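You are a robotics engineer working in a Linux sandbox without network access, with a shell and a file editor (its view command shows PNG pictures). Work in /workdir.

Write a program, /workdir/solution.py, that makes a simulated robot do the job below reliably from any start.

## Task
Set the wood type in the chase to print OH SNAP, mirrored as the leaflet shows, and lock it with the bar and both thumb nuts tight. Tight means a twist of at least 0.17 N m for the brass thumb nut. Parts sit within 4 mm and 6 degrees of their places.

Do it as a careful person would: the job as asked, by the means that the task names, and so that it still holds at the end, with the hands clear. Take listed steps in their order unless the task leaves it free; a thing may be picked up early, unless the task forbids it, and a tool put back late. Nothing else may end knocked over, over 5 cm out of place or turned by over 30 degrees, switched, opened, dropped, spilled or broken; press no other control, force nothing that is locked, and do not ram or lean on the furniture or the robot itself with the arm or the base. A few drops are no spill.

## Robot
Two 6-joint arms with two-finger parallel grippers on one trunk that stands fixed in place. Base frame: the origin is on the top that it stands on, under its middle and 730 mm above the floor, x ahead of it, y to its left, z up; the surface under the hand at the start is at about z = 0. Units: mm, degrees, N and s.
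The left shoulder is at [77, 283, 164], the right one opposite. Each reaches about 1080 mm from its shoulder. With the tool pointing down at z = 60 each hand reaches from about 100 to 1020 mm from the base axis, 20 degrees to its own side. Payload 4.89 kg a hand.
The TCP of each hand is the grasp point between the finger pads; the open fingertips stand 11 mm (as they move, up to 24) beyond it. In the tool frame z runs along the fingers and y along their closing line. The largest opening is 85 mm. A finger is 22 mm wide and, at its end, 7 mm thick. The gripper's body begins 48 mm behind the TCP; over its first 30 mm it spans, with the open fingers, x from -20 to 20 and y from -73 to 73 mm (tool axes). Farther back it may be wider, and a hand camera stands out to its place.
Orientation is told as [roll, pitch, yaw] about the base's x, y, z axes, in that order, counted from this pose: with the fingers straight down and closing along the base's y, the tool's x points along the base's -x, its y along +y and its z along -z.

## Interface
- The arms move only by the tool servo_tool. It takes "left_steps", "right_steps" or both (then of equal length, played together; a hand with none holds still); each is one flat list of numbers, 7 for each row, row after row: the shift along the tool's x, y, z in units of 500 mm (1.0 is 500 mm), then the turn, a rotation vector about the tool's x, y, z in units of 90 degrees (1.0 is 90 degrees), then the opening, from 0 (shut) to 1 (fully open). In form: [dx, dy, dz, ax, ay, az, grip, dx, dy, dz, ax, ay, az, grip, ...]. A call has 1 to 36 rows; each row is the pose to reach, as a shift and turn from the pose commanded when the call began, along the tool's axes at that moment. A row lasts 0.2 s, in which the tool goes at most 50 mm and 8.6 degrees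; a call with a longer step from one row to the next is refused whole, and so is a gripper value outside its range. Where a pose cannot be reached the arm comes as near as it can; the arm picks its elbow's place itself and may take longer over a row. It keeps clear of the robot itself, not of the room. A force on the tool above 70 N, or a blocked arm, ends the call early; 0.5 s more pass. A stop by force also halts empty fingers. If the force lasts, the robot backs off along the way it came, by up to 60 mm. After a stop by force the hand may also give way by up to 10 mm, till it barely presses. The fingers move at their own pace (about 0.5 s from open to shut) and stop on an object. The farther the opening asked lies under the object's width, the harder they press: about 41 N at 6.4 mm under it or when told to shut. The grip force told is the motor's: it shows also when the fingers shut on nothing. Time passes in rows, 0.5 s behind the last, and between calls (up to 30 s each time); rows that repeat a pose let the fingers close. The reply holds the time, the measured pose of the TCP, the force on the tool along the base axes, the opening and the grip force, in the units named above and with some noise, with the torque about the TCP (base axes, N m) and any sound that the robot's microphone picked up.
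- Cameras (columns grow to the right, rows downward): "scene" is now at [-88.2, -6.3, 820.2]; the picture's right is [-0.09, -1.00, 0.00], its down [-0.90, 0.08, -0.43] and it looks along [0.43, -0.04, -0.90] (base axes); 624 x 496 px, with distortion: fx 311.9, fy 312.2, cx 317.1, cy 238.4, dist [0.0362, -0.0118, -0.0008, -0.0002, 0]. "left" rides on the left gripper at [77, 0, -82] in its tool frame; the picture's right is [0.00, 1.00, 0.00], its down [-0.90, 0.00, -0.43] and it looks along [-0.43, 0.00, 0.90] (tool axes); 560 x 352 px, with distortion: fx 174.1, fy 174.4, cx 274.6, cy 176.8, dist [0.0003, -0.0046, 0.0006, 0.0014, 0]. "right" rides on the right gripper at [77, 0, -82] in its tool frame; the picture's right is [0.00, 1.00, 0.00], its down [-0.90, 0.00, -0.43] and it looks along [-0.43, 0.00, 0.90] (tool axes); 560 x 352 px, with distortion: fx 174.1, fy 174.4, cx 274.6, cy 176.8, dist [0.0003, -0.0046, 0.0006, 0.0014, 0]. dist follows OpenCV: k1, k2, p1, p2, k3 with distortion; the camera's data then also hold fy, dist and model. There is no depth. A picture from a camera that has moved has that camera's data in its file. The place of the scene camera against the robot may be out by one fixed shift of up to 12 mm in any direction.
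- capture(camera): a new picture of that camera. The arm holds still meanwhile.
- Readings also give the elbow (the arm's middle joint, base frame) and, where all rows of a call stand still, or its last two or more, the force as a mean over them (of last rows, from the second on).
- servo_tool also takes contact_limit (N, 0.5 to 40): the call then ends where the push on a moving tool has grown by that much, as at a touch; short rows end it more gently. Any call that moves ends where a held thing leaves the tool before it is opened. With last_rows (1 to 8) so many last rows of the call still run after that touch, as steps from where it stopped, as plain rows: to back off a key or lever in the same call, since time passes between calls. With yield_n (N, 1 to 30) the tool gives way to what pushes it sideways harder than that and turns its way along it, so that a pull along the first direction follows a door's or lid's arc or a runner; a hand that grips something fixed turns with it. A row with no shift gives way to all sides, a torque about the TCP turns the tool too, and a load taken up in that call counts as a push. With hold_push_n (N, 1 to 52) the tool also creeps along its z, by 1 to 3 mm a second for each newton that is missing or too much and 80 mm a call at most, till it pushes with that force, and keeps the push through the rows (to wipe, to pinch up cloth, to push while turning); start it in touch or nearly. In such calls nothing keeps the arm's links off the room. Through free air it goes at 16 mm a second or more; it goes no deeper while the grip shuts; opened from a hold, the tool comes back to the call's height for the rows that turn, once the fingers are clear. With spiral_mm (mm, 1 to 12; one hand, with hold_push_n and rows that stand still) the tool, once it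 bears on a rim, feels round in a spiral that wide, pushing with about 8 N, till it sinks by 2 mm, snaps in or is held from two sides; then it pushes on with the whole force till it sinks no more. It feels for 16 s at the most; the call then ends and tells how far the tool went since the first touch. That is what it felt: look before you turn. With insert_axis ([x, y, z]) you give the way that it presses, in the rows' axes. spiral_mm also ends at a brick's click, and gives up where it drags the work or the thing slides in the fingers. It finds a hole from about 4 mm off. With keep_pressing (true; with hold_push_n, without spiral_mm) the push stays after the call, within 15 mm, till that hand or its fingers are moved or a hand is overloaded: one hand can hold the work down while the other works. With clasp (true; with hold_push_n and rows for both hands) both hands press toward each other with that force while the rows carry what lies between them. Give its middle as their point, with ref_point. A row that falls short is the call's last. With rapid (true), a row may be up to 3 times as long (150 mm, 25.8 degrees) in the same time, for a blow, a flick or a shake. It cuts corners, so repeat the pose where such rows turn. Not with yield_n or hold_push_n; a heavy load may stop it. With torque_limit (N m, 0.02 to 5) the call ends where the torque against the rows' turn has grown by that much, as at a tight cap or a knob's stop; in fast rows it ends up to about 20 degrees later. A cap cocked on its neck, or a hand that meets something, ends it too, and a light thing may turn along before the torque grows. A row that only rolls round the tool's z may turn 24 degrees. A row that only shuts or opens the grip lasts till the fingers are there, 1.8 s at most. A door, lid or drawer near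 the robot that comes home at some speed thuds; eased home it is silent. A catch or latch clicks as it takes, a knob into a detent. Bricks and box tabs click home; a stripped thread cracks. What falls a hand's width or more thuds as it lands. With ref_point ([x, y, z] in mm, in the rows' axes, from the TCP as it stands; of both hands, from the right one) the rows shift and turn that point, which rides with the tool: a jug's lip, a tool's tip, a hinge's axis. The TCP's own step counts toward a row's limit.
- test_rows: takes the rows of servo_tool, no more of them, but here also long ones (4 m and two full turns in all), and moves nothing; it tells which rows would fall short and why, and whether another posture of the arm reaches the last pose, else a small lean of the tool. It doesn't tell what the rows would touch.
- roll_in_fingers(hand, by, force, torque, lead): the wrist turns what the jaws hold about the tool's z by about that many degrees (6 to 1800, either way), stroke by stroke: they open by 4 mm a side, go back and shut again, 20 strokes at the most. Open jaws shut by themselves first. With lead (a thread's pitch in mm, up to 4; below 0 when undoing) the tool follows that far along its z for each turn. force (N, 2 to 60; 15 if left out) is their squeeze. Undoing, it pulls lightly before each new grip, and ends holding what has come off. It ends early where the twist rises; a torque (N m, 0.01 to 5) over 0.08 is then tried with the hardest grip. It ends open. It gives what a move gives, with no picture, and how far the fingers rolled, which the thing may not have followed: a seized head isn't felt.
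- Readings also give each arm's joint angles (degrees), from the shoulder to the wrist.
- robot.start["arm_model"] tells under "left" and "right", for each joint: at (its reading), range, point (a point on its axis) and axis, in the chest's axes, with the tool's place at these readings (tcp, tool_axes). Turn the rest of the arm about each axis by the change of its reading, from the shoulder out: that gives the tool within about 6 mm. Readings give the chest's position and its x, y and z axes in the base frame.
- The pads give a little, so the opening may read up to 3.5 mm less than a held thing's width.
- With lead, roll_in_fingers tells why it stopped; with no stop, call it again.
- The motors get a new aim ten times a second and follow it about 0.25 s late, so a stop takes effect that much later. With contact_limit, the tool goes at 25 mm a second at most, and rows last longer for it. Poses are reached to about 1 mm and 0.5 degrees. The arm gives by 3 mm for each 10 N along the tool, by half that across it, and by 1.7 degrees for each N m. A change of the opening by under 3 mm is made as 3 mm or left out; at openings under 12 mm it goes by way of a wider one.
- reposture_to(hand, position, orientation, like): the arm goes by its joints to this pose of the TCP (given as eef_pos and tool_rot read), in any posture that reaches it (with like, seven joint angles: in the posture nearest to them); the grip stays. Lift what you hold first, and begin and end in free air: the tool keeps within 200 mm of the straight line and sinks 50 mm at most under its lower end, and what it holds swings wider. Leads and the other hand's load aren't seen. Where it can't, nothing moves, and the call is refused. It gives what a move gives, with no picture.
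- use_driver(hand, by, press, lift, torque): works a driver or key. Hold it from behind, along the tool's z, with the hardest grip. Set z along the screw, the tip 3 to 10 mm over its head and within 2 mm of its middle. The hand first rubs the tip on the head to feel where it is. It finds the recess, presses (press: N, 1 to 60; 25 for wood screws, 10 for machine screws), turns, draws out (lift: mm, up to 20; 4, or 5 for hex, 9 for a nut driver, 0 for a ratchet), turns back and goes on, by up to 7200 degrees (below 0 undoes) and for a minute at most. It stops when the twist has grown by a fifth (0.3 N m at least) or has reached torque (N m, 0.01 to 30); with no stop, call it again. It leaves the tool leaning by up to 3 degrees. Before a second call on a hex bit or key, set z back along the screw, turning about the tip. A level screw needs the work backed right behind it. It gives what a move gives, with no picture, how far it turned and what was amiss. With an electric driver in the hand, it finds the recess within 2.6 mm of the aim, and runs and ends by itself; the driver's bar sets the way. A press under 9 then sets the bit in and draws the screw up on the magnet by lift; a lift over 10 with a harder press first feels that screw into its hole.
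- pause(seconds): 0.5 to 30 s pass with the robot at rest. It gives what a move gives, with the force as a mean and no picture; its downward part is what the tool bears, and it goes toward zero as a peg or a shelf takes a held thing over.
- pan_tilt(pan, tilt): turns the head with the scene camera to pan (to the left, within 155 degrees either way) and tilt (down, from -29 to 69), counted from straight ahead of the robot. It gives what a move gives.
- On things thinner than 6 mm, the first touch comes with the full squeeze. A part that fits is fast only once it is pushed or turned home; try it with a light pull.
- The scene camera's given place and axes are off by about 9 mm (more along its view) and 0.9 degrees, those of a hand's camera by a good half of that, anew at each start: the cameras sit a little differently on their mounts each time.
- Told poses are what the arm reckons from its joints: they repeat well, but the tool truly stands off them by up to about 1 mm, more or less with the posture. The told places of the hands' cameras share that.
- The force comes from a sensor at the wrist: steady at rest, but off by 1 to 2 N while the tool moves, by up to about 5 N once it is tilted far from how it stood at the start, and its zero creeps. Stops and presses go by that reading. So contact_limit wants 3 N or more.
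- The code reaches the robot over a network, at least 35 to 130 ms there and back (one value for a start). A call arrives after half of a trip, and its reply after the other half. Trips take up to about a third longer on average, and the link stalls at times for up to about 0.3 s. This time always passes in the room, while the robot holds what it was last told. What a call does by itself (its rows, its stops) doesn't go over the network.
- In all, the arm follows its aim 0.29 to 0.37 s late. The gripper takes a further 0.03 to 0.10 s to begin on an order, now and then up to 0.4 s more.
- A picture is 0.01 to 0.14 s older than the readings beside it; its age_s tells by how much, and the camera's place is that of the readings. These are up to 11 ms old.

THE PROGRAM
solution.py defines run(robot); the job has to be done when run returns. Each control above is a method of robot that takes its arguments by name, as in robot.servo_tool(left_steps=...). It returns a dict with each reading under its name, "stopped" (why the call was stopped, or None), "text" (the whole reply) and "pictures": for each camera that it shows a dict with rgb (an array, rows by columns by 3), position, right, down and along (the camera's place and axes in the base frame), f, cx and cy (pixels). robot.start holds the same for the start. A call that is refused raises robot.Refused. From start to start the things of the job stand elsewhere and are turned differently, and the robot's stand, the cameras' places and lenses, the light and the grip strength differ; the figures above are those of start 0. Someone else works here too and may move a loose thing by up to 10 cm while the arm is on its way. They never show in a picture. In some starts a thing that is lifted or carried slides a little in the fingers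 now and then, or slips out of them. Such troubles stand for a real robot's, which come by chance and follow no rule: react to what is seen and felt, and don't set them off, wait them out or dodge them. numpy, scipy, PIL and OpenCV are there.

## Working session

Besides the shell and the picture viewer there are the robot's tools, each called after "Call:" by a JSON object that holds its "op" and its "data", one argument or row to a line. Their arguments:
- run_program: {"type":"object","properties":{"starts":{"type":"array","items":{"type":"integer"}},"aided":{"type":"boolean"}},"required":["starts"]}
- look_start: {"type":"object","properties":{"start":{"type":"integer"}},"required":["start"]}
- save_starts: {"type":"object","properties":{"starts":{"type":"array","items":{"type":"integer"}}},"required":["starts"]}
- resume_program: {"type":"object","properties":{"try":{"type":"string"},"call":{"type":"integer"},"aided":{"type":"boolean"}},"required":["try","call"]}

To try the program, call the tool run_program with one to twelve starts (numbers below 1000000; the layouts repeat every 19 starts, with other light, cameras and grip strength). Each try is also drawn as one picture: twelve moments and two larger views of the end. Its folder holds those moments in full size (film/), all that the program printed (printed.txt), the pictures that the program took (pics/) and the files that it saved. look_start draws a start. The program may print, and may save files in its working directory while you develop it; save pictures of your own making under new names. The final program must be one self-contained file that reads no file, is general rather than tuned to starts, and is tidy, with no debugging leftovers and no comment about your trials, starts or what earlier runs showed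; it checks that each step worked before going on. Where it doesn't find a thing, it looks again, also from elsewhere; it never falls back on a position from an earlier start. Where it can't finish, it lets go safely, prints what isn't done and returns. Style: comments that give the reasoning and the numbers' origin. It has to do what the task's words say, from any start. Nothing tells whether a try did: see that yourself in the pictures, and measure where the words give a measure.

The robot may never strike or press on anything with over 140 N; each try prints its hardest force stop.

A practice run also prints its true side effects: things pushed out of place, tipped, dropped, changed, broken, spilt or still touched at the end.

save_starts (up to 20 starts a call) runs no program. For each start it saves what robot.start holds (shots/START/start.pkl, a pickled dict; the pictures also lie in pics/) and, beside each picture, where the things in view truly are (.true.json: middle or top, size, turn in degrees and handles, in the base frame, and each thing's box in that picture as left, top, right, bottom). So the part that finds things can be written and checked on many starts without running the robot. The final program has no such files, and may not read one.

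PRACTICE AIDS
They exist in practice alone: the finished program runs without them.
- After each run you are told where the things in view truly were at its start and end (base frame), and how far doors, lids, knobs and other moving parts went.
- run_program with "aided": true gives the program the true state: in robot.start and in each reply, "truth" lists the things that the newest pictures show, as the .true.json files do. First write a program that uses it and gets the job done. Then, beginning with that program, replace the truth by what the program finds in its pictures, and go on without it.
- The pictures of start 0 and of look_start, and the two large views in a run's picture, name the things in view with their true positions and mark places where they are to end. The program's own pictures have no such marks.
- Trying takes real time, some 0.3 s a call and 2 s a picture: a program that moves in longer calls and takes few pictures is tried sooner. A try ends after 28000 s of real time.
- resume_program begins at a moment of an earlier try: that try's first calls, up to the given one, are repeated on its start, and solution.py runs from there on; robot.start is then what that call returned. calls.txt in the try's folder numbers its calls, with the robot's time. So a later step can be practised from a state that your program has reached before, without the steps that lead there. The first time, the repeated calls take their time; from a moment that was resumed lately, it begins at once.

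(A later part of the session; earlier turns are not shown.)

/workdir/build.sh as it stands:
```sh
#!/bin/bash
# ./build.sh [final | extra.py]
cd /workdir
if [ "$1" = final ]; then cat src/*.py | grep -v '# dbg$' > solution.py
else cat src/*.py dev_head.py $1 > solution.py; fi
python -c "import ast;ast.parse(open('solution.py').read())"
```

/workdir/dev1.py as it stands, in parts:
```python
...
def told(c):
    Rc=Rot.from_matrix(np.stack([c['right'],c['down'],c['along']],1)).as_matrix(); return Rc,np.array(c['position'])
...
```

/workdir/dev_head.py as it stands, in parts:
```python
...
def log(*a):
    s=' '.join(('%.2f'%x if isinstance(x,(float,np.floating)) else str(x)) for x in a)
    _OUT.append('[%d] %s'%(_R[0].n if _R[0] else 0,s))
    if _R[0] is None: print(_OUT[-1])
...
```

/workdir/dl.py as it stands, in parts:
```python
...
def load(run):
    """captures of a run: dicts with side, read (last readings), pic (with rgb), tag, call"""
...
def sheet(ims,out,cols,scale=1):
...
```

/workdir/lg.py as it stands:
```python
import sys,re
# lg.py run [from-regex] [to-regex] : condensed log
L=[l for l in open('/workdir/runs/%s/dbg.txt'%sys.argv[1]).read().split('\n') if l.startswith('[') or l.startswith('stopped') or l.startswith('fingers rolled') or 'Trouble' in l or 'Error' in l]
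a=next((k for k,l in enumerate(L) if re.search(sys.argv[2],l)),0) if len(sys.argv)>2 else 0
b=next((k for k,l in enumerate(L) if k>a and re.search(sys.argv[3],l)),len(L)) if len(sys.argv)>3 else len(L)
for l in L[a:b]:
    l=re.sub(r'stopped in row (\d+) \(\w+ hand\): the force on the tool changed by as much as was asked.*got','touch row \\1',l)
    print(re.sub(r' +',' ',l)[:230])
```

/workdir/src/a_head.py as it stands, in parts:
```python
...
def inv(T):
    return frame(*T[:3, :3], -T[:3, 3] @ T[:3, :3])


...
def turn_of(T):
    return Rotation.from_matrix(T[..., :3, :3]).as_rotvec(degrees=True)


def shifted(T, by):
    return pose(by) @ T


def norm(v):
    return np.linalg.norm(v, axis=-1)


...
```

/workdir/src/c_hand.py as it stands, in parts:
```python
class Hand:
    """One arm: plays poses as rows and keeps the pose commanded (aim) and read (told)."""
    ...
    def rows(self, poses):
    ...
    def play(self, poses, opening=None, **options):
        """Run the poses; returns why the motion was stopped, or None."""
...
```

Call:
{"op": "run_program", "data": {
  "starts": [1,7,14,3,10,4,5,6],
  "aided": true
}}

```text
start 1: the program ran to its end; ended at 1196 s after 571 calls; force stops 0; side effects: none; picture: runs/014_start1/film.png
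truly, at the start (base frame, mm): gingerbread man block middle [179.0, -69.0, 19.0], turned 79.0 degrees; letter o block middle [294.0, 253.0, 23.0], turned 38.0 degrees; letter h block middle [526.0, -179.0, 13.0], turned 101.0 degrees; snowflake block middle [219.0, 365.0, 23.0], turned 179.0 degrees; letter s block middle [482.0, 53.0, 23.0], turned -88.0 degrees; letter n block middle [151.0, 257.0, 12.0], turned 107.0 degrees; letter a block middle [300.0, 449.0, 23.0], turned -80.0 degrees; letter p block middle [214.0, -272.0, 23.0], turned -21.0 degrees; exclamation mark block middle [474.0, 138.0, 23.0], turned 157.0 degrees; line spacer middle [402.0, 437.0, 17.0], turned -119.0 degrees; locking bar middle [265.0, 47.0, 17.0], turned -87.0 degrees; brass thumb nut middle [476.0, -1.0, 16.0], turned 12.0 degrees; brass thumb nut middle [386.0, -285.0, 16.0], turned -160.0 degrees; wood type greeting leaflet middle [610.0, 70.0, 133.0], turned -90.0 degrees; printing chase middle [370.0, 70.0, 27.0], turned -90.0 degrees; blue project board middle [345.0, 70.0, 6.0], turned -90.0 degrees
truly, at the end (base frame, mm): gingerbread man block middle [401.0, 27.0, 33.0], turned -90.0 degrees; letter o block middle [400.0, 55.0, 33.0], turned 90.0 degrees; letter h block middle [401.0, 81.0, 33.0], turned 90.0 degrees; snowflake block middle [401.0, 111.0, 33.0], turned -90.0 degrees; letter s block middle [348.0, 24.0, 33.0], turned -90.0 degrees; letter n block middle [348.0, 48.0, 33.0], turned -91.0 degrees; letter a block middle [348.0, 75.0, 33.0], turned -90.0 degrees; letter p block middle [348.0, 101.0, 33.0], turned -90.0 degrees; exclamation mark block middle [348.0, 120.0, 33.0], turned -91.0 degrees; line spacer middle [374.0, 70.0, 27.0], turned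 89.0 degrees; locking bar middle [319.0, 70.0, 27.0], turned -90.0 degrees; brass thumb nut middle [319.0, -16.0, 38.0], turned -65.0 degrees; brass thumb nut middle [320.0, 156.0, 38.0], turned -147.0 degrees; white tray middle [230.0, -530.0, 14.0], turned -90.0 degrees

start 7: the program ran to its end; ended at 1269 s after 571 calls; force stops 0; side effects: none; picture: runs/014_start7/film.png
truly, at the start (base frame, mm): gingerbread man block middle [175.0, -135.0, 18.0], turned -104.0 degrees; letter o block middle [398.0, 151.0, 23.0], turned -64.0 degrees; letter h block middle [328.0, -426.0, 23.0], turned 91.0 degrees; snowflake block middle [203.0, 225.0, 23.0], turned -166.0 degrees; letter s block middle [458.0, -248.0, 23.0], turned -161.0 degrees; letter n block middle [248.0, -118.0, 23.0], turned -171.0 degrees; letter a block middle [318.0, 267.0, 23.0], turned 156.0 degrees; letter p block middle [285.0, -323.0, 23.0], turned 110.0 degrees; exclamation mark block middle [413.0, 100.0, 23.0], turned 28.0 degrees; line spacer middle [521.0, 200.0, 9.0], turned 86.0 degrees; locking bar middle [181.0, 34.0, 14.0], turned -96.0 degrees; brass thumb nut middle [485.0, -139.0, 16.0], turned -109.0 degrees; brass thumb nut middle [492.0, -330.0, 16.0], turned -58.0 degrees; wood type greeting leaflet middle [610.0, -80.0, 133.0], turned -90.0 degrees; printing chase middle [370.0, -80.0, 27.0], turned -90.0 degrees; letter e block middle [345.0, -330.0, 23.0], turned -83.0 degrees
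truly, at the end (base frame, mm): gingerbread man block middle [401.0, -124.0, 33.0], turned -90.0 degrees; letter o block middle [401.0, -96.0, 33.0], turned -90.0 degrees; letter h block middle [401.0, -70.0, 33.0], turned -90.0 degrees; snowflake block middle [401.0, -41.0, 33.0], turned 91.0 degrees; letter s block middle [349.0, -128.0, 33.0], turned 91.0 degrees; letter n block middle [349.0, -103.0, 33.0], turned 90.0 degrees; letter a block middle [349.0, -76.0, 33.0], turned -90.0 degrees; letter p block middle [348.0, -51.0, 33.0], turned -90.0 degrees; exclamation mark block middle [348.0, -30.0, 33.0], turned -89.0 degrees; line spacer middle [375.0, -81.0, 27.0], turned 90.0 degrees; locking bar middle [319.0, -82.0, 27.0], turned -90.0 degrees; brass thumb nut middle [319.0, 5.0, 38.0], turned -60.0 degrees; brass thumb nut middle [320.0, -167.0, 38.0], turned -139.0 degrees; box leaflet middle [519.0, 830.0, 133.0], turned -90.0 degrees; letter e block middle [345.0, -330.0, 23.0], turned -83.0 degrees; white tray middle [230.0, -680.0, 14.0], turned -90.0 degrees
Trying again: the N is not where it was

start 14: the program ran to its end; ended at 1433 s after 718 calls; force stops 0; side effects: none; picture: runs/014_start14/film.png
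truly, at the start (base frame, mm): gingerbread man block middle [279.0, -395.0, 23.0], turned -112.0 degrees; letter o block middle [282.0, 391.0, 13.0], turned 112.0 degrees; letter h block middle [447.0, -378.0, 23.0], turned 121.0 degrees; snowflake block middle [179.0, 101.0, 18.0], turned 95.0 degrees; letter s block middle [384.0, -185.0, 23.0], turned -164.0 degrees; letter n block middle [170.0, 314.0, 12.0], turned 20.0 degrees; letter a block middle [389.0, 262.0, 23.0], turned -1.0 degrees; letter p block middle [159.0, 23.0, 12.0], turned -159.0 degrees; exclamation mark block middle [385.0, 145.0, 23.0], turned -34.0 degrees; line spacer middle [351.0, 358.0, 17.0], turned -91.0 degrees; locking bar middle [202.0, -132.0, 17.0], turned -113.0 degrees; brass thumb nut middle [474.0, -166.0, 16.0], turned 162.0 degrees; brass thumb nut middle [514.0, -297.0, 5.0], turned -67.0 degrees; wood type greeting leaflet middle [612.0, -9.0, 133.0], turned -89.0 degrees; letter e block middle [345.0, -280.0, 23.0], turned -83.0 degrees; printing chase middle [370.0, -30.0, 27.0], turned -90.0 degrees
truly, at the end (base frame, mm): gingerbread man block middle [400.0, -74.0, 33.0], turned -90.0 degrees; letter o block middle [400.0, -46.0, 33.0], turned 90.0 degrees; letter h block middle [400.0, -19.0, 33.0], turned -90.0 degrees; snowflake block middle [400.0, 11.0, 33.0], turned -90.0 degrees; letter s block middle [348.0, -77.0, 33.0], turned 91.0 degrees; letter n block middle [348.0, -53.0, 33.0], turned 90.0 degrees; letter a block middle [348.0, -26.0, 33.0], turned -89.0 degrees; letter p block middle [347.0, 0.0, 33.0], turned -90.0 degrees; exclamation mark block middle [347.0, 20.0, 33.0], turned -89.0 degrees; line spacer middle [374.0, -31.0, 27.0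], turned 90.0 degrees; locking bar middle [318.0, -31.0, 27.0], turned 90.0 degrees; brass thumb nut middle [318.0, 55.0, 38.0], turned 47.0 degrees; brass thumb nut middle [319.0, -117.0, 38.0], turned 15.0 degrees; white tray middle [230.0, -630.0, 14.0], turned -90.0 degrees; box leaflet middle [519.0, 880.0, 133.0], turned -90.0 degrees
Trying again: the P slipped out

start 3: the program ran to its end; ended at 1548 s after 628 calls; force stops 0; side effects: none; picture: runs/014_start3/film.png
truly, at the start (base frame, mm): gingerbread man block middle [231.0, -122.0, 23.0], turned -7.0 degrees; letter o block middle [354.0, 188.0, 23.0], turned -92.0 degrees; letter h block middle [328.0, -426.0, 23.0], turned -81.0 degrees; snowflake block middle [194.0, 192.0, 23.0], turned 95.0 degrees; letter s block middle [428.0, -261.0, 23.0], turned -80.0 degrees; letter n block middle [230.0, 273.0, 23.0], turned 33.0 degrees; letter a block middle [426.0, 300.0, 23.0], turned 179.0 degrees; letter p block middle [158.0, -289.0, 12.0], turned 29.0 degrees; exclamation mark block middle [353.0, 82.0, 23.0], turned -99.0 degrees; line spacer middle [486.0, 230.0, 17.0], turned 147.0 degrees; locking bar middle [121.0, 9.0, 6.0], turned 91.0 degrees; brass thumb nut middle [296.0, -281.0, 16.0], turned -154.0 degrees; brass thumb nut middle [468.0, -327.0, 16.0], turned 146.0 degrees; wood type greeting leaflet middle [612.0, -84.0, 133.0], turned -89.0 degrees; printing chase middle [370.0, -80.0, 27.0], turned -90.0 degrees; blue project board middle [345.0, -80.0, 6.0], turned -90.0 degrees
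truly, at the end (base frame, mm): gingerbread man block middle [400.0, -123.0, 33.0], turned -90.0 degrees; letter o block middle [400.0, -95.0, 33.0], turned -89.0 degrees; letter h block middle [400.0, -69.0, 33.0], turned 91.0 degrees; snowflake block middle [400.0, -40.0, 33.0], turned 90.0 degrees; letter s block middle [348.0, -127.0, 33.0], turned 91.0 degrees; letter n block middle [348.0, -102.0, 33.0], turned -89.0 degrees; letter a block middle [348.0, -76.0, 33.0], turned -90.0 degrees; letter p block middle [348.0, -50.0, 33.0], turned -90.0 degrees; exclamation mark block middle [347.0, -29.0, 33.0], turned -90.0 degrees; line spacer middle [374.0, -81.0, 27.0], turned 90.0 degrees; locking bar middle [319.0, -81.0, 27.0], turned 90.0 degrees; brass thumb nut middle [318.0, 5.0, 38.0], turned -159.0 degrees; brass thumb nut middle [319.0, -167.0, 38.0], turned 64.0 degrees; box leaflet middle [519.0, 830.0, 133.0], turned -90.0 degrees; letter e block middle [345.0, -330.0, 23.0], turned -83.0 degrees; white tray middle [230.0, -680.0, 14.0], turned -90.0 degrees
Trying again: the nut did not run down its stud

start 10: the program ran to its end; ended at 1155 s after 568 calls; force stops 0; side effects: none; picture: runs/014_start10/film.png
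truly, at the start (base frame, mm): gingerbread man block middle [195.0, 9.0, 23.0], turned 97.0 degrees; letter o block middle [323.0, 367.0, 23.0], turned -131.0 degrees; letter h block middle [418.0, -224.0, 23.0], turned -29.0 degrees; snowflake block middle [164.0, 62.0, 23.0], turned -115.0 degrees; letter s block middle [334.0, -93.0, 23.0], turned -122.0 degrees; letter n block middle [190.0, 472.0, 19.0], turned 39.0 degrees; letter a block middle [325.0, 431.0, 23.0], turned 180.0 degrees; letter p block middle [208.0, -164.0, 23.0], turned -135.0 degrees; exclamation mark block middle [346.0, 236.0, 23.0], turned -171.0 degrees; line spacer middle [392.0, 366.0, 17.0], turned -93.0 degrees; locking bar middle [118.0, -165.0, 6.0], turned 88.0 degrees; brass thumb nut middle [250.0, -73.0, 16.0], turned 4.0 degrees; brass thumb nut middle [286.0, -319.0, 16.0], turned 28.0 degrees; wood type greeting leaflet middle [560.0, 70.0, 133.0], turned -90.0 degrees; printing chase middle [320.0, 70.0, 27.0], turned -90.0 degrees; blue project board middle [295.0, 70.0, 6.0], turned -90.0 degrees
truly, at the end (base frame, mm): gingerbread man block middle [351.0, 26.0, 33.0], turned -90.0 degrees; letter o block middle [351.0, 55.0, 33.0], turned -90.0 degrees; letter h block middle [351.0, 80.0, 33.0], turned 90.0 degrees; snowflake block middle [351.0, 109.0, 33.0], turned 90.0 degrees; letter s block middle [299.0, 22.0, 33.0], turned 91.0 degrees; letter n block middle [299.0, 47.0, 33.0], turned -90.0 degrees; letter a block middle [298.0, 73.0, 33.0], turned -89.0 degrees; letter p block middle [298.0, 99.0, 33.0], turned -89.0 degrees; exclamation mark block middle [298.0, 119.0, 33.0], turned -90.0 degrees; line spacer middle [325.0, 69.0, 27.0], turned -90.0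 degrees; locking bar middle [270.0, 68.0, 27.0], turned -89.0 degrees; brass thumb nut middle [269.0, 155.0, 38.0], turned 66.0 degrees; brass thumb nut middle [270.0, -17.0, 38.0], turned -80.0 degrees
Trying again: the snowflake is not where it was

start 4: the program ran to its end; ended at 1154 s after 559 calls; force stops 0; side effects: none; picture: runs/014_start4/film.png
truly, at the start (base frame, mm): gingerbread man block middle [183.0, 25.0, 23.0], turned 127.0 degrees; letter o block middle [319.0, 314.0, 23.0], turned 177.0 degrees; letter h block middle [403.0, -252.0, 23.0], turned -168.0 degrees; snowflake block middle [122.0, 288.0, 17.0], turned -174.0 degrees; letter s block middle [429.0, -90.0, 23.0], turned -23.0 degrees; letter n block middle [155.0, 136.0, 23.0], turned 75.0 degrees; letter a block middle [247.0, 388.0, 23.0], turned -32.0 degrees; letter p block middle [180.0, -291.0, 23.0], turned -3.0 degrees; exclamation mark block middle [348.0, 198.0, 23.0], turned 20.0 degrees; line spacer middle [386.0, 371.0, 17.0], turned -165.0 degrees; locking bar middle [134.0, -89.0, 16.0], turned -173.0 degrees; brass thumb nut middle [258.0, -158.0, 16.0], turned 50.0 degrees; brass thumb nut middle [382.0, -351.0, 16.0], turned 179.0 degrees; wood type greeting leaflet middle [566.0, 15.0, 133.0], turned -90.0 degrees; printing chase middle [320.0, 20.0, 27.0], turned -90.0 degrees; blue project board middle [295.0, 20.0, 6.0], turned -90.0 degrees
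truly, at the end (base frame, mm): gingerbread man block middle [352.0, -24.0, 33.0], turned -90.0 degrees; letter o block middle [351.0, 5.0, 33.0], turned 91.0 degrees; letter h block middle [351.0, 31.0, 33.0], turned 91.0 degrees; snowflake block middle [351.0, 60.0, 33.0], turned -89.0 degrees; letter s block middle [299.0, -27.0, 33.0], turned 91.0 degrees; letter n block middle [299.0, -3.0, 33.0], turned 91.0 degrees; letter a block middle [299.0, 24.0, 33.0], turned -90.0 degrees; letter p block middle [298.0, 50.0, 33.0], turned -90.0 degrees; exclamation mark block middle [298.0, 71.0, 33.0], turned -89.0 degrees; line spacer middle [325.0, 19.0, 27.0], turned -90.0 degrees; locking bar middle [270.0, 19.0, 27.0], turned -89.0 degrees; brass thumb nut middle [270.0, -67.0, 38.0], turned -79.0 degrees; brass thumb nut middle [269.0, 105.0, 38.0], turned 91.0 degrees

start 5: the program ran to its end; ended at 1262 s after 598 calls; force stops 0; side effects: none; picture: runs/014_start5/film.png
truly, at the start (base frame, mm): gingerbread man block middle [120.0, -20.0, 17.0], turned -82.0 degrees; letter o block middle [274.0, 408.0, 23.0], turned 175.0 degrees; letter h block middle [483.0, -300.0, 13.0], turned 6.0 degrees; snowflake block middle [186.0, 189.0, 23.0], turned 106.0 degrees; letter s block middle [433.0, -176.0, 23.0], turned 176.0 degrees; letter n block middle [122.0, 269.0, 12.0], turned -89.0 degrees; letter a block middle [335.0, 279.0, 23.0], turned -112.0 degrees; letter p block middle [155.0, -208.0, 23.0], turned -11.0 degrees; exclamation mark block middle [285.0, 219.0, 23.0], turned -29.0 degrees; line spacer middle [456.0, 330.0, 16.0], turned 40.0 degrees; locking bar middle [94.0, -138.0, 14.0], turned 170.0 degrees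; brass thumb nut middle [433.0, -91.0, 16.0], turned 82.0 degrees; brass thumb nut middle [387.0, -315.0, 16.0], turned 165.0 degrees; wood type greeting leaflet middle [562.0, 13.0, 133.0], turned -90.0 degrees; printing chase middle [320.0, 20.0, 27.0], turned -90.0 degrees; blue project board middle [295.0, 20.0, 6.0], turned -90.0 degrees
truly, at the end (base frame, mm): gingerbread man block middle [351.0, -25.0, 33.0], turned -90.0 degrees; letter o block middle [351.0, 4.0, 33.0], turned -90.0 degrees; letter h block middle [351.0, 30.0, 33.0], turned -90.0 degrees; snowflake block middle [351.0, 59.0, 33.0], turned 90.0 degrees; letter s block middle [299.0, -28.0, 33.0], turned -90.0 degrees; letter n block middle [299.0, -3.0, 33.0], turned 90.0 degrees; letter a block middle [299.0, 23.0, 33.0], turned -90.0 degrees; letter p block middle [298.0, 49.0, 33.0], turned -90.0 degrees; exclamation mark block middle [299.0, 70.0, 33.0], turned -90.0 degrees; line spacer middle [325.0, 19.0, 27.0], turned 90.0 degrees; locking bar middle [270.0, 19.0, 27.0], turned 90.0 degrees; brass thumb nut middle [269.0, 105.0, 38.0], turned 115.0 degrees; brass thumb nut middle [270.0, -67.0, 38.0], turned 25.0 degrees

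start 6: the program ran to its end; ended at 1327 s after 891 calls; force stops 0; side effects: none; picture: runs/014_start6/film.png
truly, at the start (base frame, mm): gingerbread man block middle [183.0, -74.0, 23.0], turned 76.0 degrees; letter o block middle [260.0, 312.0, 23.0], turned 136.0 degrees; letter h block middle [350.0, -330.0, 23.0], turned 40.0 degrees; letter s block middle [276.0, -186.0, 23.0], turned -109.0 degrees; letter n block middle [125.0, 19.0, 17.0], turned -93.0 degrees; letter a block middle [467.0, 331.0, 17.0], turned -105.0 degrees; letter p block middle [119.0, -34.0, 12.0], turned 8.0 degrees; exclamation mark block middle [352.0, -127.0, 23.0], turned 5.0 degrees; line spacer middle [366.0, 329.0, 17.0], turned -33.0 degrees; locking bar middle [48.0, 225.0, 6.0], turned -83.0 degrees; brass thumb nut middle [420.0, -86.0, 16.0], turned 56.0 degrees; brass thumb nut middle [416.0, -266.0, 16.0], turned -54.0 degrees; wood type greeting leaflet middle [565.0, 40.0, 133.0], turned -89.0 degrees; printing chase middle [320.0, 20.0, 27.0], turned -90.0 degrees; blue project board middle [295.0, 20.0, 6.0], turned -90.0 degrees; letter e block middle [295.0, -230.0, 23.0], turned -83.0 degrees
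truly, at the end (base frame, mm): gingerbread man block middle [353.0, -23.0, 33.0], turned -90.0 degrees; letter o block middle [353.0, 5.0, 33.0], turned -90.0 degrees; letter h block middle [353.0, 32.0, 33.0], turned -90.0 degrees; snowflake block middle [353.0, 61.0, 33.0], turned -90.0 degrees; letter s block middle [300.0, -27.0, 33.0], turned 90.0 degrees; letter n block middle [301.0, -2.0, 33.0], turned 90.0 degrees; letter a block middle [300.0, 25.0, 33.0], turned -90.0 degrees; letter p block middle [300.0, 51.0, 33.0], turned -90.0 degrees; exclamation mark block middle [301.0, 70.0, 33.0], turned -90.0 degrees; line spacer middle [327.0, 20.0, 27.0], turned -90.0 degrees; locking bar middle [51.0, 237.0, 6.0], turned -82.0 degrees; brass thumb nut middle [420.0, -86.0, 16.0], turned 56.0 degrees; brass thumb nut middle [416.0, -266.0, 16.0], turned -54.0 degrees
Trying again: the A is not where it was
Trying again: the bar did not come up
Trying again: the bar did not come up
Trying again: the bar did not come up
Trying again: the bar did not come up
Trying again: the bar did not come up
Trying again: the bar did not come up
Trying again: the bar did not come up
Trying again: the bar did not come up
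Trying again: the bar did not come up
Trying again: the bar did not come up
Trying again: the bar did not come up
Trying again: the bar did not come up
Trying again: the bar did not come up
Trying again: the bar did not come up
Trying again: the bar did not come up
Trying again: the bar did not come up
Trying again: the bar did not come up
Trying again: the bar did not come up
Trying again: the bar did not come up
Stopped, because the bar could not be set. Not done: bar, nut, nut.
```

```bash
cd /workdir; cp solution.py v/sol_014.py; python lg.py 014_start6 "step bar" 2>/dev/null | head -24 | cut -c1-220; echo; python lg.py 014_start3 "step nut" 2>/dev/null | cut -c1-180 | head -60
```

```text
[511] == step bar cpu 75
[520] inspect 2 bar [ 48. 226. 6.] tilt 0 sure 1 score 290 lead 124 share 0.64 match 1.00 | bar d [-0.5 -0.6 0.1] tilt 0
[526] chase 0.73 [-0.37 -0.34 0.03] -0.03
[526] CHECK gingerbread man 0.63 105.08 [ 0.09 0.02 -0.2 ] [ 0.11 -0.05 0.26] 0.95
[526] CHECK O 0.68 58.37 [-0.22 -0.05 -0.04] [-0.34 -0.03 0.08] 0.92
[526] CHECK H 0.79 70.56 [-1.16 -0.03 -0.18] [-0.34 0.07 0.08] 0.94
[526] CHECK snowflake 0.73 135.02 [ 0.12 -0.35 0.07] [-0.4 -0.18 0.26] 0.84
[526] CHECK S 0.75 95.41 [-0.07 -0.08 -0.19] [-0.45 -0.04 0.2 ] 0.96
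[526] CHECK N 0.72 67.87 [-0.34 0.23 -0.24] [-0.2 0.16 -0.07] 0.92
[526] CHECK A 0.79 69.43 [-0.69 0.01 -0.23] [-0.19 -0.28 -0.05] 0.94
[526] CHECK P 0.74 53.53 [-0.5 -0.07 -0.04] [ 0.16 0. -0.11] 0.91
[526] CHECK ! 0.89 31.15 [ 0.05 0.36 -0.31] [-0.01 0.05 -0.19] nan
[526] == step bar cpu 76
[531] hover right bar [ 49. 225. 6.] tilt 0 sure 1 score 245 lead 0 share 0.88 match 1.00 | bar d [-0.5 -0.5 0.1] tilt 0
[534] gripped 22.00 22.00 [-0.3 0.4 2.8]
[539] SETBACK the bar did not come up
[539] == step bar cpu 76
[545] inspect 2 bar [ 49. 226. 6.] tilt 0 sure 1 score 228 lead 104 share 0.80 match 1.00 | bar d [ 0.4 0.3 -0. ] tilt 0
[550] hover right bar [ 49. 226. 6.] tilt 0 sure 1 score 296 lead 0 share 0.86 match 1.00 | bar d [ 0.3 -0.2 -0. ] tilt 0
[553] gripped 22.00 22.00 [0.2 0.8 0.7]
[558] SETBACK the bar did not come up
[558] == step bar cpu 77
[565] inspect 2 bar [ 49. 226. 6.] tilt 0 sure 1 score 263 lead 228 share 0.82 match 1.00 | bar d [-0.7 -0.4 -0.2] tilt 0
[570] hover right bar [ 49. 226. 6.] tilt 0 sure 1 score 242 lead 0 share 0.88 match 1.00 | bar d [-0.9 -0.5 -0.2] tilt 0

[524] == step nut cpu 55
[531] hover right nut [ 468. -327. 16.] tilt 0 sure 1 score 72 lead 0 share 0.61 match 1.00 | nut d [ 0.3 0.4 -0.2] tilt 0
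[534] gripped 23.20 24.00 [-0.3 -0.2 -0.6]
[538] in hand nut share [0.76 0.76] shift [-0.15 -0.09 -0.04] turn [-0. -0.11 0. ] grip [ 0.39 0.09 20.78]
[540] in hand nut share [0.9 0.9] shift [-0.03 -0.05 -0.1 ] turn [-0. -0.24 -0. ] grip [ 0.45 0.14 20.68]
[540] chase 0.88 [-0.17 -0.51 0.03] -0.19
[542] down nut (0, 0) met True height 5.92 low 4.30 [-0.9 -0.6 -0.7] spare [0. 0. 0.] home [0. 0. 0.]
[543] roll 1440.00 940.00 None [ 320.3 -165.6 62.1] 34.40
[544] roll 1440.00 900.00 None [ 320. -165.3 58.9] 34.40
[545] roll 547.01 310.00 the twist at the wrist rose to the torque asked for [ 319.6 -165.4 58. ] 34.40
[548] twist 1 0.22
[551] == step nut cpu 55
[556] hover right nut [ 296. -281. 16.] tilt 0 sure 1 score 70 lead 0 share 0.50 match 1.00 | nut d [-0.2 -0.4 -0.4] tilt 0
[559] gripped 22.80 24.00 [ 0.3 -0.4 -0.5]
[563] in hand nut share [0.86 0.86] shift [ 0.45 -0.05 -0.02] turn [-0. -0.27 -0. ] grip [-0.7 -0.05 22.01]
[565] in hand nut share [0.69 0.69] shift [-0.07 -0.01 0. ] turn [ 0. -0.4 0. ] grip [-0.79 -0.07 22.01]
[565] chase 0.81 [ 0.46 -0.9 -0.05] -0.42
[567] down nut (0, 0) met True height 5.86 low 4.30 [ 0. -0.2 -0.3] spare [0. 0. 0.] home [0. 0. 0.]
[568] roll 1440.00 1100.00 None [320.7 6.3 61.7] 34.40
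[569] roll 1063.94 900.00 None [320.4 6.3 58.4] 34.40
[570] roll -1440.00 -1020.00 None [319.1 5.3 61.4] 34.40
[571] roll -1440.00 -720.00 None [318.6 5.6 62.7] 34.40
[572] roll -1440.00 -360.00 it has come off its thread and is still held [318.2 5.7 68. ] 22.00
[573] SETBACK the nut did not run down its stud
[576] in hand nut share [0.68 0.79] shift [-1.65 -0.01 -2.19] turn [ 0. -0.99 -0. ] grip [ 0.55 -0.08 19.85]
[580] put aside [0. 0. 0.] [355.1 120.8 35.2] [ 0. -0.4 -1. ]
[583] == step nut cpu 56
[589] inspect 2 nut [355. 121. 16.] tilt 0 sure 1 score 66 lead 49 share 0.78 match 1.00 | nut d [ 0.1 0.4 -0. ] tilt 0
[597] hover left nut [355. 121. 16.] tilt 0 sure 1 score 75 lead 0 share 0.81 match 1.00 | nut d [-0.2 0.1 -0.1] tilt 0
[600] gripped 23.20 24.00 [ 0.9 0.4 -0.4]
[604] in hand nut share [0.81 0.81] shift [ 0.06 0.04 -0.25] turn [-0. -0.17 -0. ] grip [ 0.09 -0.03 22.05]
[606] in hand nut share [0.9 0.9] shift [ 0.3 0.02 -0.32] turn [ 0. -0.63 0. ] grip [ 0.62 -0.06 21.72]
[606] chase 0.82 [ 0.48 -1.43 -0.01] 0.68
[608] down nut (0, 0) met True height 6.26 low 4.30 [ 0.6 -0.3 -2.8] spare [0. 0. 0.] home [0. 0. 0.]
[609] roll 1440.00 1000.00 None [318.9 5.6 62.8] 34.40
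[610] roll 1440.00 900.00 None [318.8 5.7 59.1] 34.40
[611] roll 237.21 237.00 None [317.8 6.1 58.2] 34.40
[612] roll 180.00 18.00 the twist at the wrist rose to the torque asked for [318. 6.1 58. ] 34.40
[617] twist 3 0.29
[620] == step nut cpu 56
[626] chase 0.81 [-0.31 0. -0.06] 0.34
[626] CHECK gingerbread man 0.91 73.18 [-0.36 -0.4 0.44] [-0.12 0.27 -0.05] 0.87
[626] CHECK O 0.84 43.26 [-0.2 -0.34 0.55] [ 0.03 -0.19 0.16] 0.83
[626] CHECK H 0.82 66.94 [-0.35 -0.3 0.59] [ 0.16 -0.21 0.02] 0.80
[626] CHECK snowflake 0.76 118.06 [ 0.55 -0.33 0.11] [-0.06 0.49 -0.13] 0.81
[626] CHECK S 0.88 108.79 [-0.5 -0.11 0.62] [0.15 0.11 0.36] 0.87
[626] CHECK N 0.87 75.59 [-0.17 -0.08 0.6 ] [0.03 0.1 0.11] 0.92
[626] CHECK A 0.87 68.62 [-0.28 0.01 0.52] [ 0.19 -0.05 -0.19] 0.94
[626] CHECK P 0.91 88.01 [-0.28 0.26 0.3 ] [ 0.26 -0.43 0.08] 0.94
[626] CHECK ! 0.88 71.46 [-0.69 0.14 0.32] [ 0.07 -1.06 0.17] 0.97
```

```bash
cd /workdir && python - <<'E'
import pickle
L=pickle.load(open('/workdir/runs/014_start6/log.pkl','rb'))
for n in (534,535,536,553,554,555): r=L[n][2]; print(n,L[n][0],r.get('right_force'),r.get('right_torque'),r.get('right_eef_pos'),r.get('right_tool_rot'),r.get('stopped'))
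print(L[535][2]['text'][-700:])
import glob,numpy as np
for f in sorted(glob.glob('/workdir/runs/014*/log.pkl')):
    L=pickle.load(open(f,'rb'));o=[]
    for n,(name,kw,r) in enumerate(L):
        if name=='servo_tool' and kw.get('contact_limit')==6:
            side=[k for k in kw if 'steps' in k][0][:-6];rows=np.reshape(kw[side+'_steps'],(-1,7))
            if rows[-1,2]<-0.07:
                p=[x[2] for x in L[:n] if side+'_force' in x[2]][-1]
                o.append('%.1f'%(r[side+'_force'][2]-p[side+'_force'][2]))
    print(f[14:26],*o[:22])
E
```

```text
534 servo_tool [-0.3, 0.4, 2.8] [-0.44, 0.01, -0.02] [49.0, 225.0, 29.6] [-0.2, -0.1, 97.2] None
535 servo_tool [0.2, 0.6, -0.5] [-0.07, 0.01, 0.02] [48.8, 225.3, 54.3] [-0.2, -0.1, 97.2] stopped in row 8 (right hand): the force on the tool changed by as much as was asked; the commanded pose now lies on the row's line, as far along as the tool got
536 servo_tool [0.2, -0.7, 3.9] [0.25, 0.03, 0.01] [48.7, 225.5, 31.1] [-0.1, -1.2, 96.7] None
553 servo_tool [0.2, 0.8, 0.7] [-0.08, 0.01, 0.01] [50.0, 214.4, 30.3] [-0.1, -0.2, -83.1] None
554 servo_tool [0.1, 0.8, -0.6] [-0.13, 0.0, 0.0] [49.8, 214.1, 62.0] [-0.1, -0.5, -83.2] stopped in row 9 (right hand): the force on the tool changed by as much as was asked; the commanded pose now lies on the row's line, as far along as the tool got
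555 servo_tool [0.2, -0.9, 3.6] [0.32, 0.03, 0.02] [50.1, 214.8, 31.9] [0.2, 1.2, -83.2] None
4.8, 0.0, 98.2, 83.4, 89.9, -0.1]
left_elbow: [68.0, 310.8, 575.2]
right_eef_pos: [48.8, 225.3, 54.3]
right_tool_rot: [-0.2, -0.1, 97.2]
right_force: [0.2, 0.6, -0.5]
right_torque: [-0.07, 0.01, 0.02]
right_finger_gap: 22.0
right_grip_force: 39.8
right_joint angles: [79.1, 30.5, 0.0, 96.1, 126.8, 90.1, -18.2]
right_elbow: [93.8, -207.0, 530.0]
right joints allow a turn about the tool's z of: [190.0, -150.0]
chest position: [0.1, -0.1, 164.1]
chest axes: [[1.0, 0.0, 0.0], [0.0, 1.0, 0.0], [0.0, 0.0, 1.0]]
head pan, tilt: [12.8, 64.1]
stopped in row 8 (right hand): the force on the tool changed by as much as was asked; the commanded pose now lies on the row's line, as far along as the tool got
014_start1/l -1.5 -0.6 -0.4 -1.0 -0.6 -1.0 -0.6 -1.1 -0.6 -0.9 -1.4 -0.9 -0.6 -2.1 -0.9 -1.3
014_start10/ -1.4 -2.9 -1.3 -1.1 -1.0 -1.3 -0.8 -1.0 -0.9 -3.2 -2.1 -1.6 -1.3 -0.9
014_start14/ -2.4 -1.5 -0.6 -0.7 -1.4 -0.4 -1.4 -1.0 -0.7 -0.8 -1.8 -1.7 -1.2 -0.7 -2.0 -4.5 -1.1 -0.7
014_start3/l -1.4 -0.8 -1.2 -1.0 -0.8 -1.1 -1.4 -1.4 -0.3 -1.1 -0.5 -1.1 -1.9 -2.3 -1.1 -0.8 -0.4 -1.5
014_start4/l -4.4 -1.8 -1.5 -1.1 -1.1 -1.0 -1.3 -1.2 -1.6 -1.5 -1.5 -2.4 -0.6 -1.4
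014_start5/l -1.8 -1.6 -1.5 -0.9 -1.2 -0.5 -0.6 -1.3 -0.6 -0.2 -1.2 -1.1 -1.5 -1.8 -1.0 -1.4
014_start6/l -0.3 -1.0 -1.3 -1.2 -2.1 -0.9 -0.9 -1.1 -3.6 -0.4 -1.0 -1.5 -3.3 -1.3 -2.1 -1.6 -3.3 -1.2 -2.5 -2.5 -1.5 -1.6
014_start7/l -1.0 -1.6 -1.1 -1.4 -1.6 -0.9 -1.8 -2.4 -1.9 -1.0 -1.7 -1.5 -2.0 -1.1
```

```bash
cd /workdir && python - <<'E'
from dl import *
C,_=load('014_start6')
sheet([c['pic']['rgb'] for c in C if 512<c['call']<551][:2]+[c['pic']['rgb'] for c in C if 529<c['call']<551][:4],'v/a.png',3)
L=pickle.load(open('/workdir/runs/014_start6/log.pkl','rb'))
for n,(name,kw,r) in enumerate(L):
    if n>530 and name=='servo_tool' and kw.get('contact_limit')==6:
        side=[k for k in kw if 'steps' in k][0][:-6];rows=np.reshape(kw[side+'_steps'],(-1,7))
        if rows[-1,2]<-0.07 and n<720: print(n,side,r[side+'_eef_pos'],r[side+'_force'],r[side+'_torque'],r['stopped'][:18], round(r['clock']-L[n-1][2]['clock'],1))
E
```

```text
535 right [48.8, 225.3, 54.3] [0.2, 0.6, -0.5] [-0.07, 0.01, 0.02] stopped in row 8 ( 2.1
554 right [49.8, 214.1, 62.0] [0.1, 0.8, -0.6] [-0.13, 0.0, 0.0] stopped in row 9 ( 2.4
574 right [48.7, 226.0, 53.6] [0.3, 0.3, -1.0] [-0.03, 0.04, 0.01] stopped in row 7 ( 2.0
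593 right [49.3, 227.0, 53.7] [0.3, 0.6, -0.7] [-0.1, 0.03, 0.01] stopped in row 7 ( 2.0
612 right [50.9, 216.1, 58.6] [0.2, 0.6, -0.2] [-0.09, 0.01, 0.02] stopped in row 8 ( 2.2
632 right [49.9, 228.1, 54.5] [0.1, 0.3, -0.2] [-0.04, 0.02, -0.01] stopped in row 7 ( 2.0
651 right [51.7, 217.6, 54.4] [-0.1, 0.5, -1.1] [-0.07, -0.02, 0.01] stopped in row 7 ( 2.0
671 right [48.4, 240.1, 54.7] [-0.2, 0.5, -0.4] [-0.02, -0.01, -0.01] stopped in row 7 ( 2.0
690 right [51.8, 217.7, 54.6] [0.2, 0.2, -0.3] [-0.05, 0.01, -0.02] stopped in row 7 ( 2.1
710 right [50.4, 241.1, 53.7] [0.2, 0.2, -0.4] [0.0, 0.03, -0.01] stopped in row 7 ( 2.0
```

View /workdir/v/a.png

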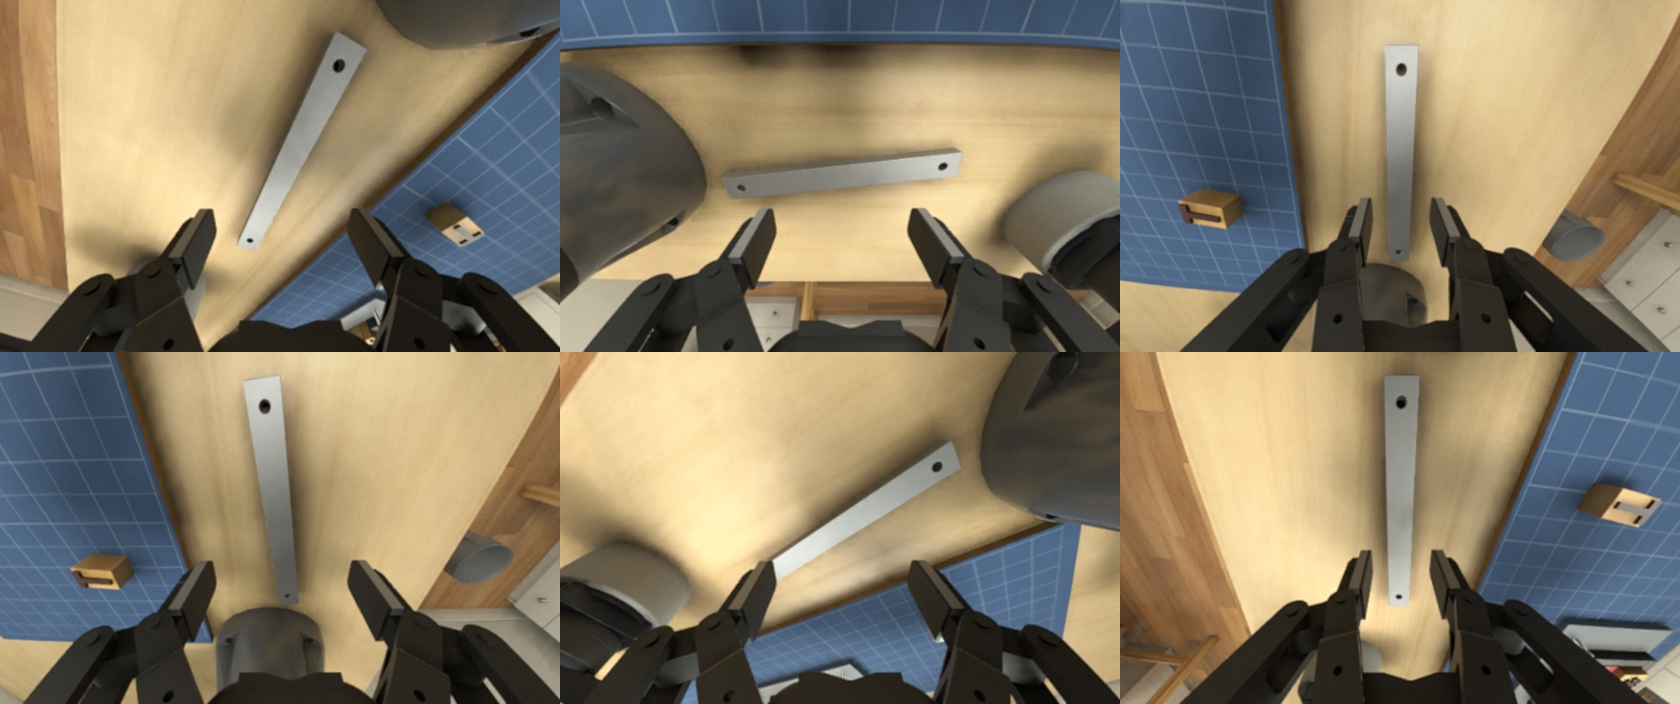

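```bash
cd /workdir && cat > x3.py <<'E'
def _resume(robot):
    h=Hand(robot,'right');h.opening=12
    base=h.aim.copy()
    for dz in range(3,52,3):
        h.play([shifted(base,dz*Z)]*3)
        log(dz,h.told[:3,3],turn_of(inv(base)@h.told),h.force,h.torque)
        if dz in (12,24,36): robot.capture(camera='right')
        if norm(h.force)>14: break
    robot.capture(camera='scene')
E
./build.sh x3.py; sed -n 533,536p runs/014_start6/calls.txt | cut -c1-100
```

```text
533 804.1 s servo_tool
534 805.8 s servo_tool
535 807.9 s servo_tool
536 810.7 s servo_tool
```

Call:
{"op": "resume_program", "data": {
  "try": "014_start6",
  "call": 534,
  "aided": true
}}

```text
start 6: the program ran to its end; ended at 827 s after 21 calls; force stops 0; side effects: wt bar is still touched; picture: runs/015_start6/film.png
truly, at the start (base frame, mm): gingerbread man block middle [183.0, -74.0, 23.0], turned 76.0 degrees; letter o block middle [260.0, 312.0, 23.0], turned 136.0 degrees; letter h block middle [350.0, -330.0, 23.0], turned 40.0 degrees; letter s block middle [276.0, -186.0, 23.0], turned -109.0 degrees; letter n block middle [125.0, 19.0, 17.0], turned -93.0 degrees; letter a block middle [467.0, 331.0, 17.0], turned -105.0 degrees; letter p block middle [119.0, -34.0, 12.0], turned 8.0 degrees; exclamation mark block middle [352.0, -127.0, 23.0], turned 5.0 degrees; line spacer middle [366.0, 329.0, 17.0], turned -33.0 degrees; locking bar middle [48.0, 225.0, 6.0], turned -83.0 degrees; brass thumb nut middle [420.0, -86.0, 16.0], turned 56.0 degrees; brass thumb nut middle [416.0, -266.0, 16.0], turned -54.0 degrees; wood type greeting leaflet middle [565.0, 40.0, 133.0], turned -89.0 degrees; printing chase middle [320.0, 20.0, 27.0], turned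 -90.0 degrees; blue project board middle [295.0, 20.0, 6.0], turned -90.0 degrees; letter e block middle [295.0, -230.0, 23.0], turned -83.0 degrees
truly, at the end (base frame, mm): letter a block middle [300.0, 25.0, 33.0], turned -90.0 degrees; line spacer middle [327.0, 20.0, 27.0], turned -90.0 degrees; locking bar middle [49.0, 225.0, 57.0], turned -83.0 degrees; brass thumb nut middle [420.0, -86.0, 16.0], turned 56.0 degrees; letter t block middle [210.0, 265.0, 23.0], turned -96.0 degrees; blue project board middle [295.0, 20.0, 6.0], turned -90.0 degrees; printing chase middle [320.0, 20.0, 27.0], turned -90.0 degrees; wooden stamp middle [240.0, 770.0, 11.0], turned -82.0 degrees; box leaflet middle [469.0, 930.0, 133.0], turned -90.0 degrees
```

```bash
cd /workdir && cat runs/015_start6/dbg.txt; python - <<'E'
import pickle
L=pickle.load(open('/workdir/runs/014_start6/log.pkl','rb'))
import numpy as np
print(np.reshape(L[535][1]['right_steps'],(-1,7))[:,:6].round(3)*[500,500,500,90,90,90])
print(L[535][2]['text'][:420])
E
```

```text
[1] 3 [ 48.9 225.   32.3] [ 0.   0.1 -0. ] [-0.1  0.7 -0.9] [-0.1  -0.02  0.01]
[2] 6 [ 48.7 226.1  36. ] [ 0.   0.1 -0. ] [ 0.2  0.3 -0.9] [-0.04  0.02  0.  ]
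[3] 9 [ 48.6 225.7  39. ] [ 0.   0.1 -0. ] [ 0.   0.6 -1.2] [-0.09 -0.01 -0.02]
[4] 12 [ 48.7 225.8  41.5] [ 0.   0.1 -0. ] [ 0.6  0.4 -1.5] [-0.05  0.07 -0.03]
[6] 15 [ 48.9 224.6  45.2] [ 0.   0.1 -0. ] [ 0.3  0.4 -1.3] [-0.06  0.03 -0.03]
[7] 18 [ 48.6 225.2  47.9] [-0.1 -0.4  0. ] [ 0.4  0.3 -1. ] [-0.05  0.05 -0.03]
[8] 21 [ 48.6 225.3  50.5] [-0.1 -0.4  0. ] [ 0.2  0.5 -0.8] [-0.07  0.01  0.  ]
[9] 24 [ 48.6 225.2  53.5] [-0.1  0.4 -0. ] [ 0.5  0.7 -2.5] [-0.24  0.02 -0.05]
[11] 27 [ 48.5 224.9  55.6] [-0.2  0.6 -0. ] [ 0.1  1.4 -4.8] [-0.42 -0.01 -0.04]
[12] 30 [ 48.6 225.3  58.4] [-0.1  0.5 -0. ] [-0.2  2.2 -5.3] [-0.44 -0.06 -0.04]
[13] 33 [ 48.2 225.1  61.9] [-0.3  0.2 -0. ] [ 0.   2.4 -5.4] [-0.47 -0.01 -0.03]
[14] 36 [ 48.5 225.1  65.4] [-0.3  0.2 -0. ] [ 0.5  2.1 -5.3] [-0.38  0.03 -0.05]
[16] 39 [ 48.6 225.   67.8] [ 0.1  0.2 -0. ] [ 0.4  1.6 -4.9] [-0.41  0.03 -0.02]
[17] 42 [ 48.5 224.7  70.9] [ 0.1  0.2 -0. ] [ 0.1  1.7 -5.1] [-0.47  0.    0.01]
[18] 45 [ 48.5 225.1  75. ] [0.  0.  0.1] [ 0.   1.8 -5. ] [-0.39 -0.02  0.01]
[19] 48 [ 48.4 224.8  78.7] [ 0.  -0.5  0.1] [ 0.  -0.4 -1.4] [-0.11 -0.05 -0.05]
[20] 51 [ 48.8 224.9  81.7] [ 0.  -0.5  0.1] [ 0.5 -0.6 -1.6] [-0.1   0.02 -0.05]
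[[  0.    0.   -4.5  -0.    0.   -0. ]
 [  0.    0.   -9.5  -0.    0.   -0. ]
 [  0.   -0.  -14.   -0.    0.   -0. ]
 [  0.   -0.  -18.5  -0.    0.   -0. ]
 [  0.    0.  -23.5  -0.    0.   -0. ]
 [  0.    0.  -28.   -0.    0.   -0. ]
 [  0.    0.  -32.5  -0.    0.   -0. ]
 [  0.   -0.  -37.5  -0.    0.   -0. ]
 [  0.    0.  -42.   -0.    0.   -0. ]
 [  0.    0.  -42.   -0.    0.   -0. ]]
clock: 807.9
left_eef_pos: [192.6, 801.3, 377.7]
left_tool_rot: [-0.1, 0.0, 90.2]
left_force: [0.6, 0.2, 0.0]
left_torque: [-0.02, 0.08, 0.03]
left_finger_gap: 85.1
left_grip_force: 0.1
left_joint angles: [-90.3, -14.8, 0.0, 98.2, 83.4, 89.9, -0.1]
left_elbow: [68.0, 310.8, 575.2]
right_eef_pos: [48.8, 225.3, 54.3]
right_tool_rot: [-0.2, -0.1, 97.2]
right_force: [0.2, 0.6, -0.5]
right_torque: [-0.07, 0.01, 0.02]
righ
```

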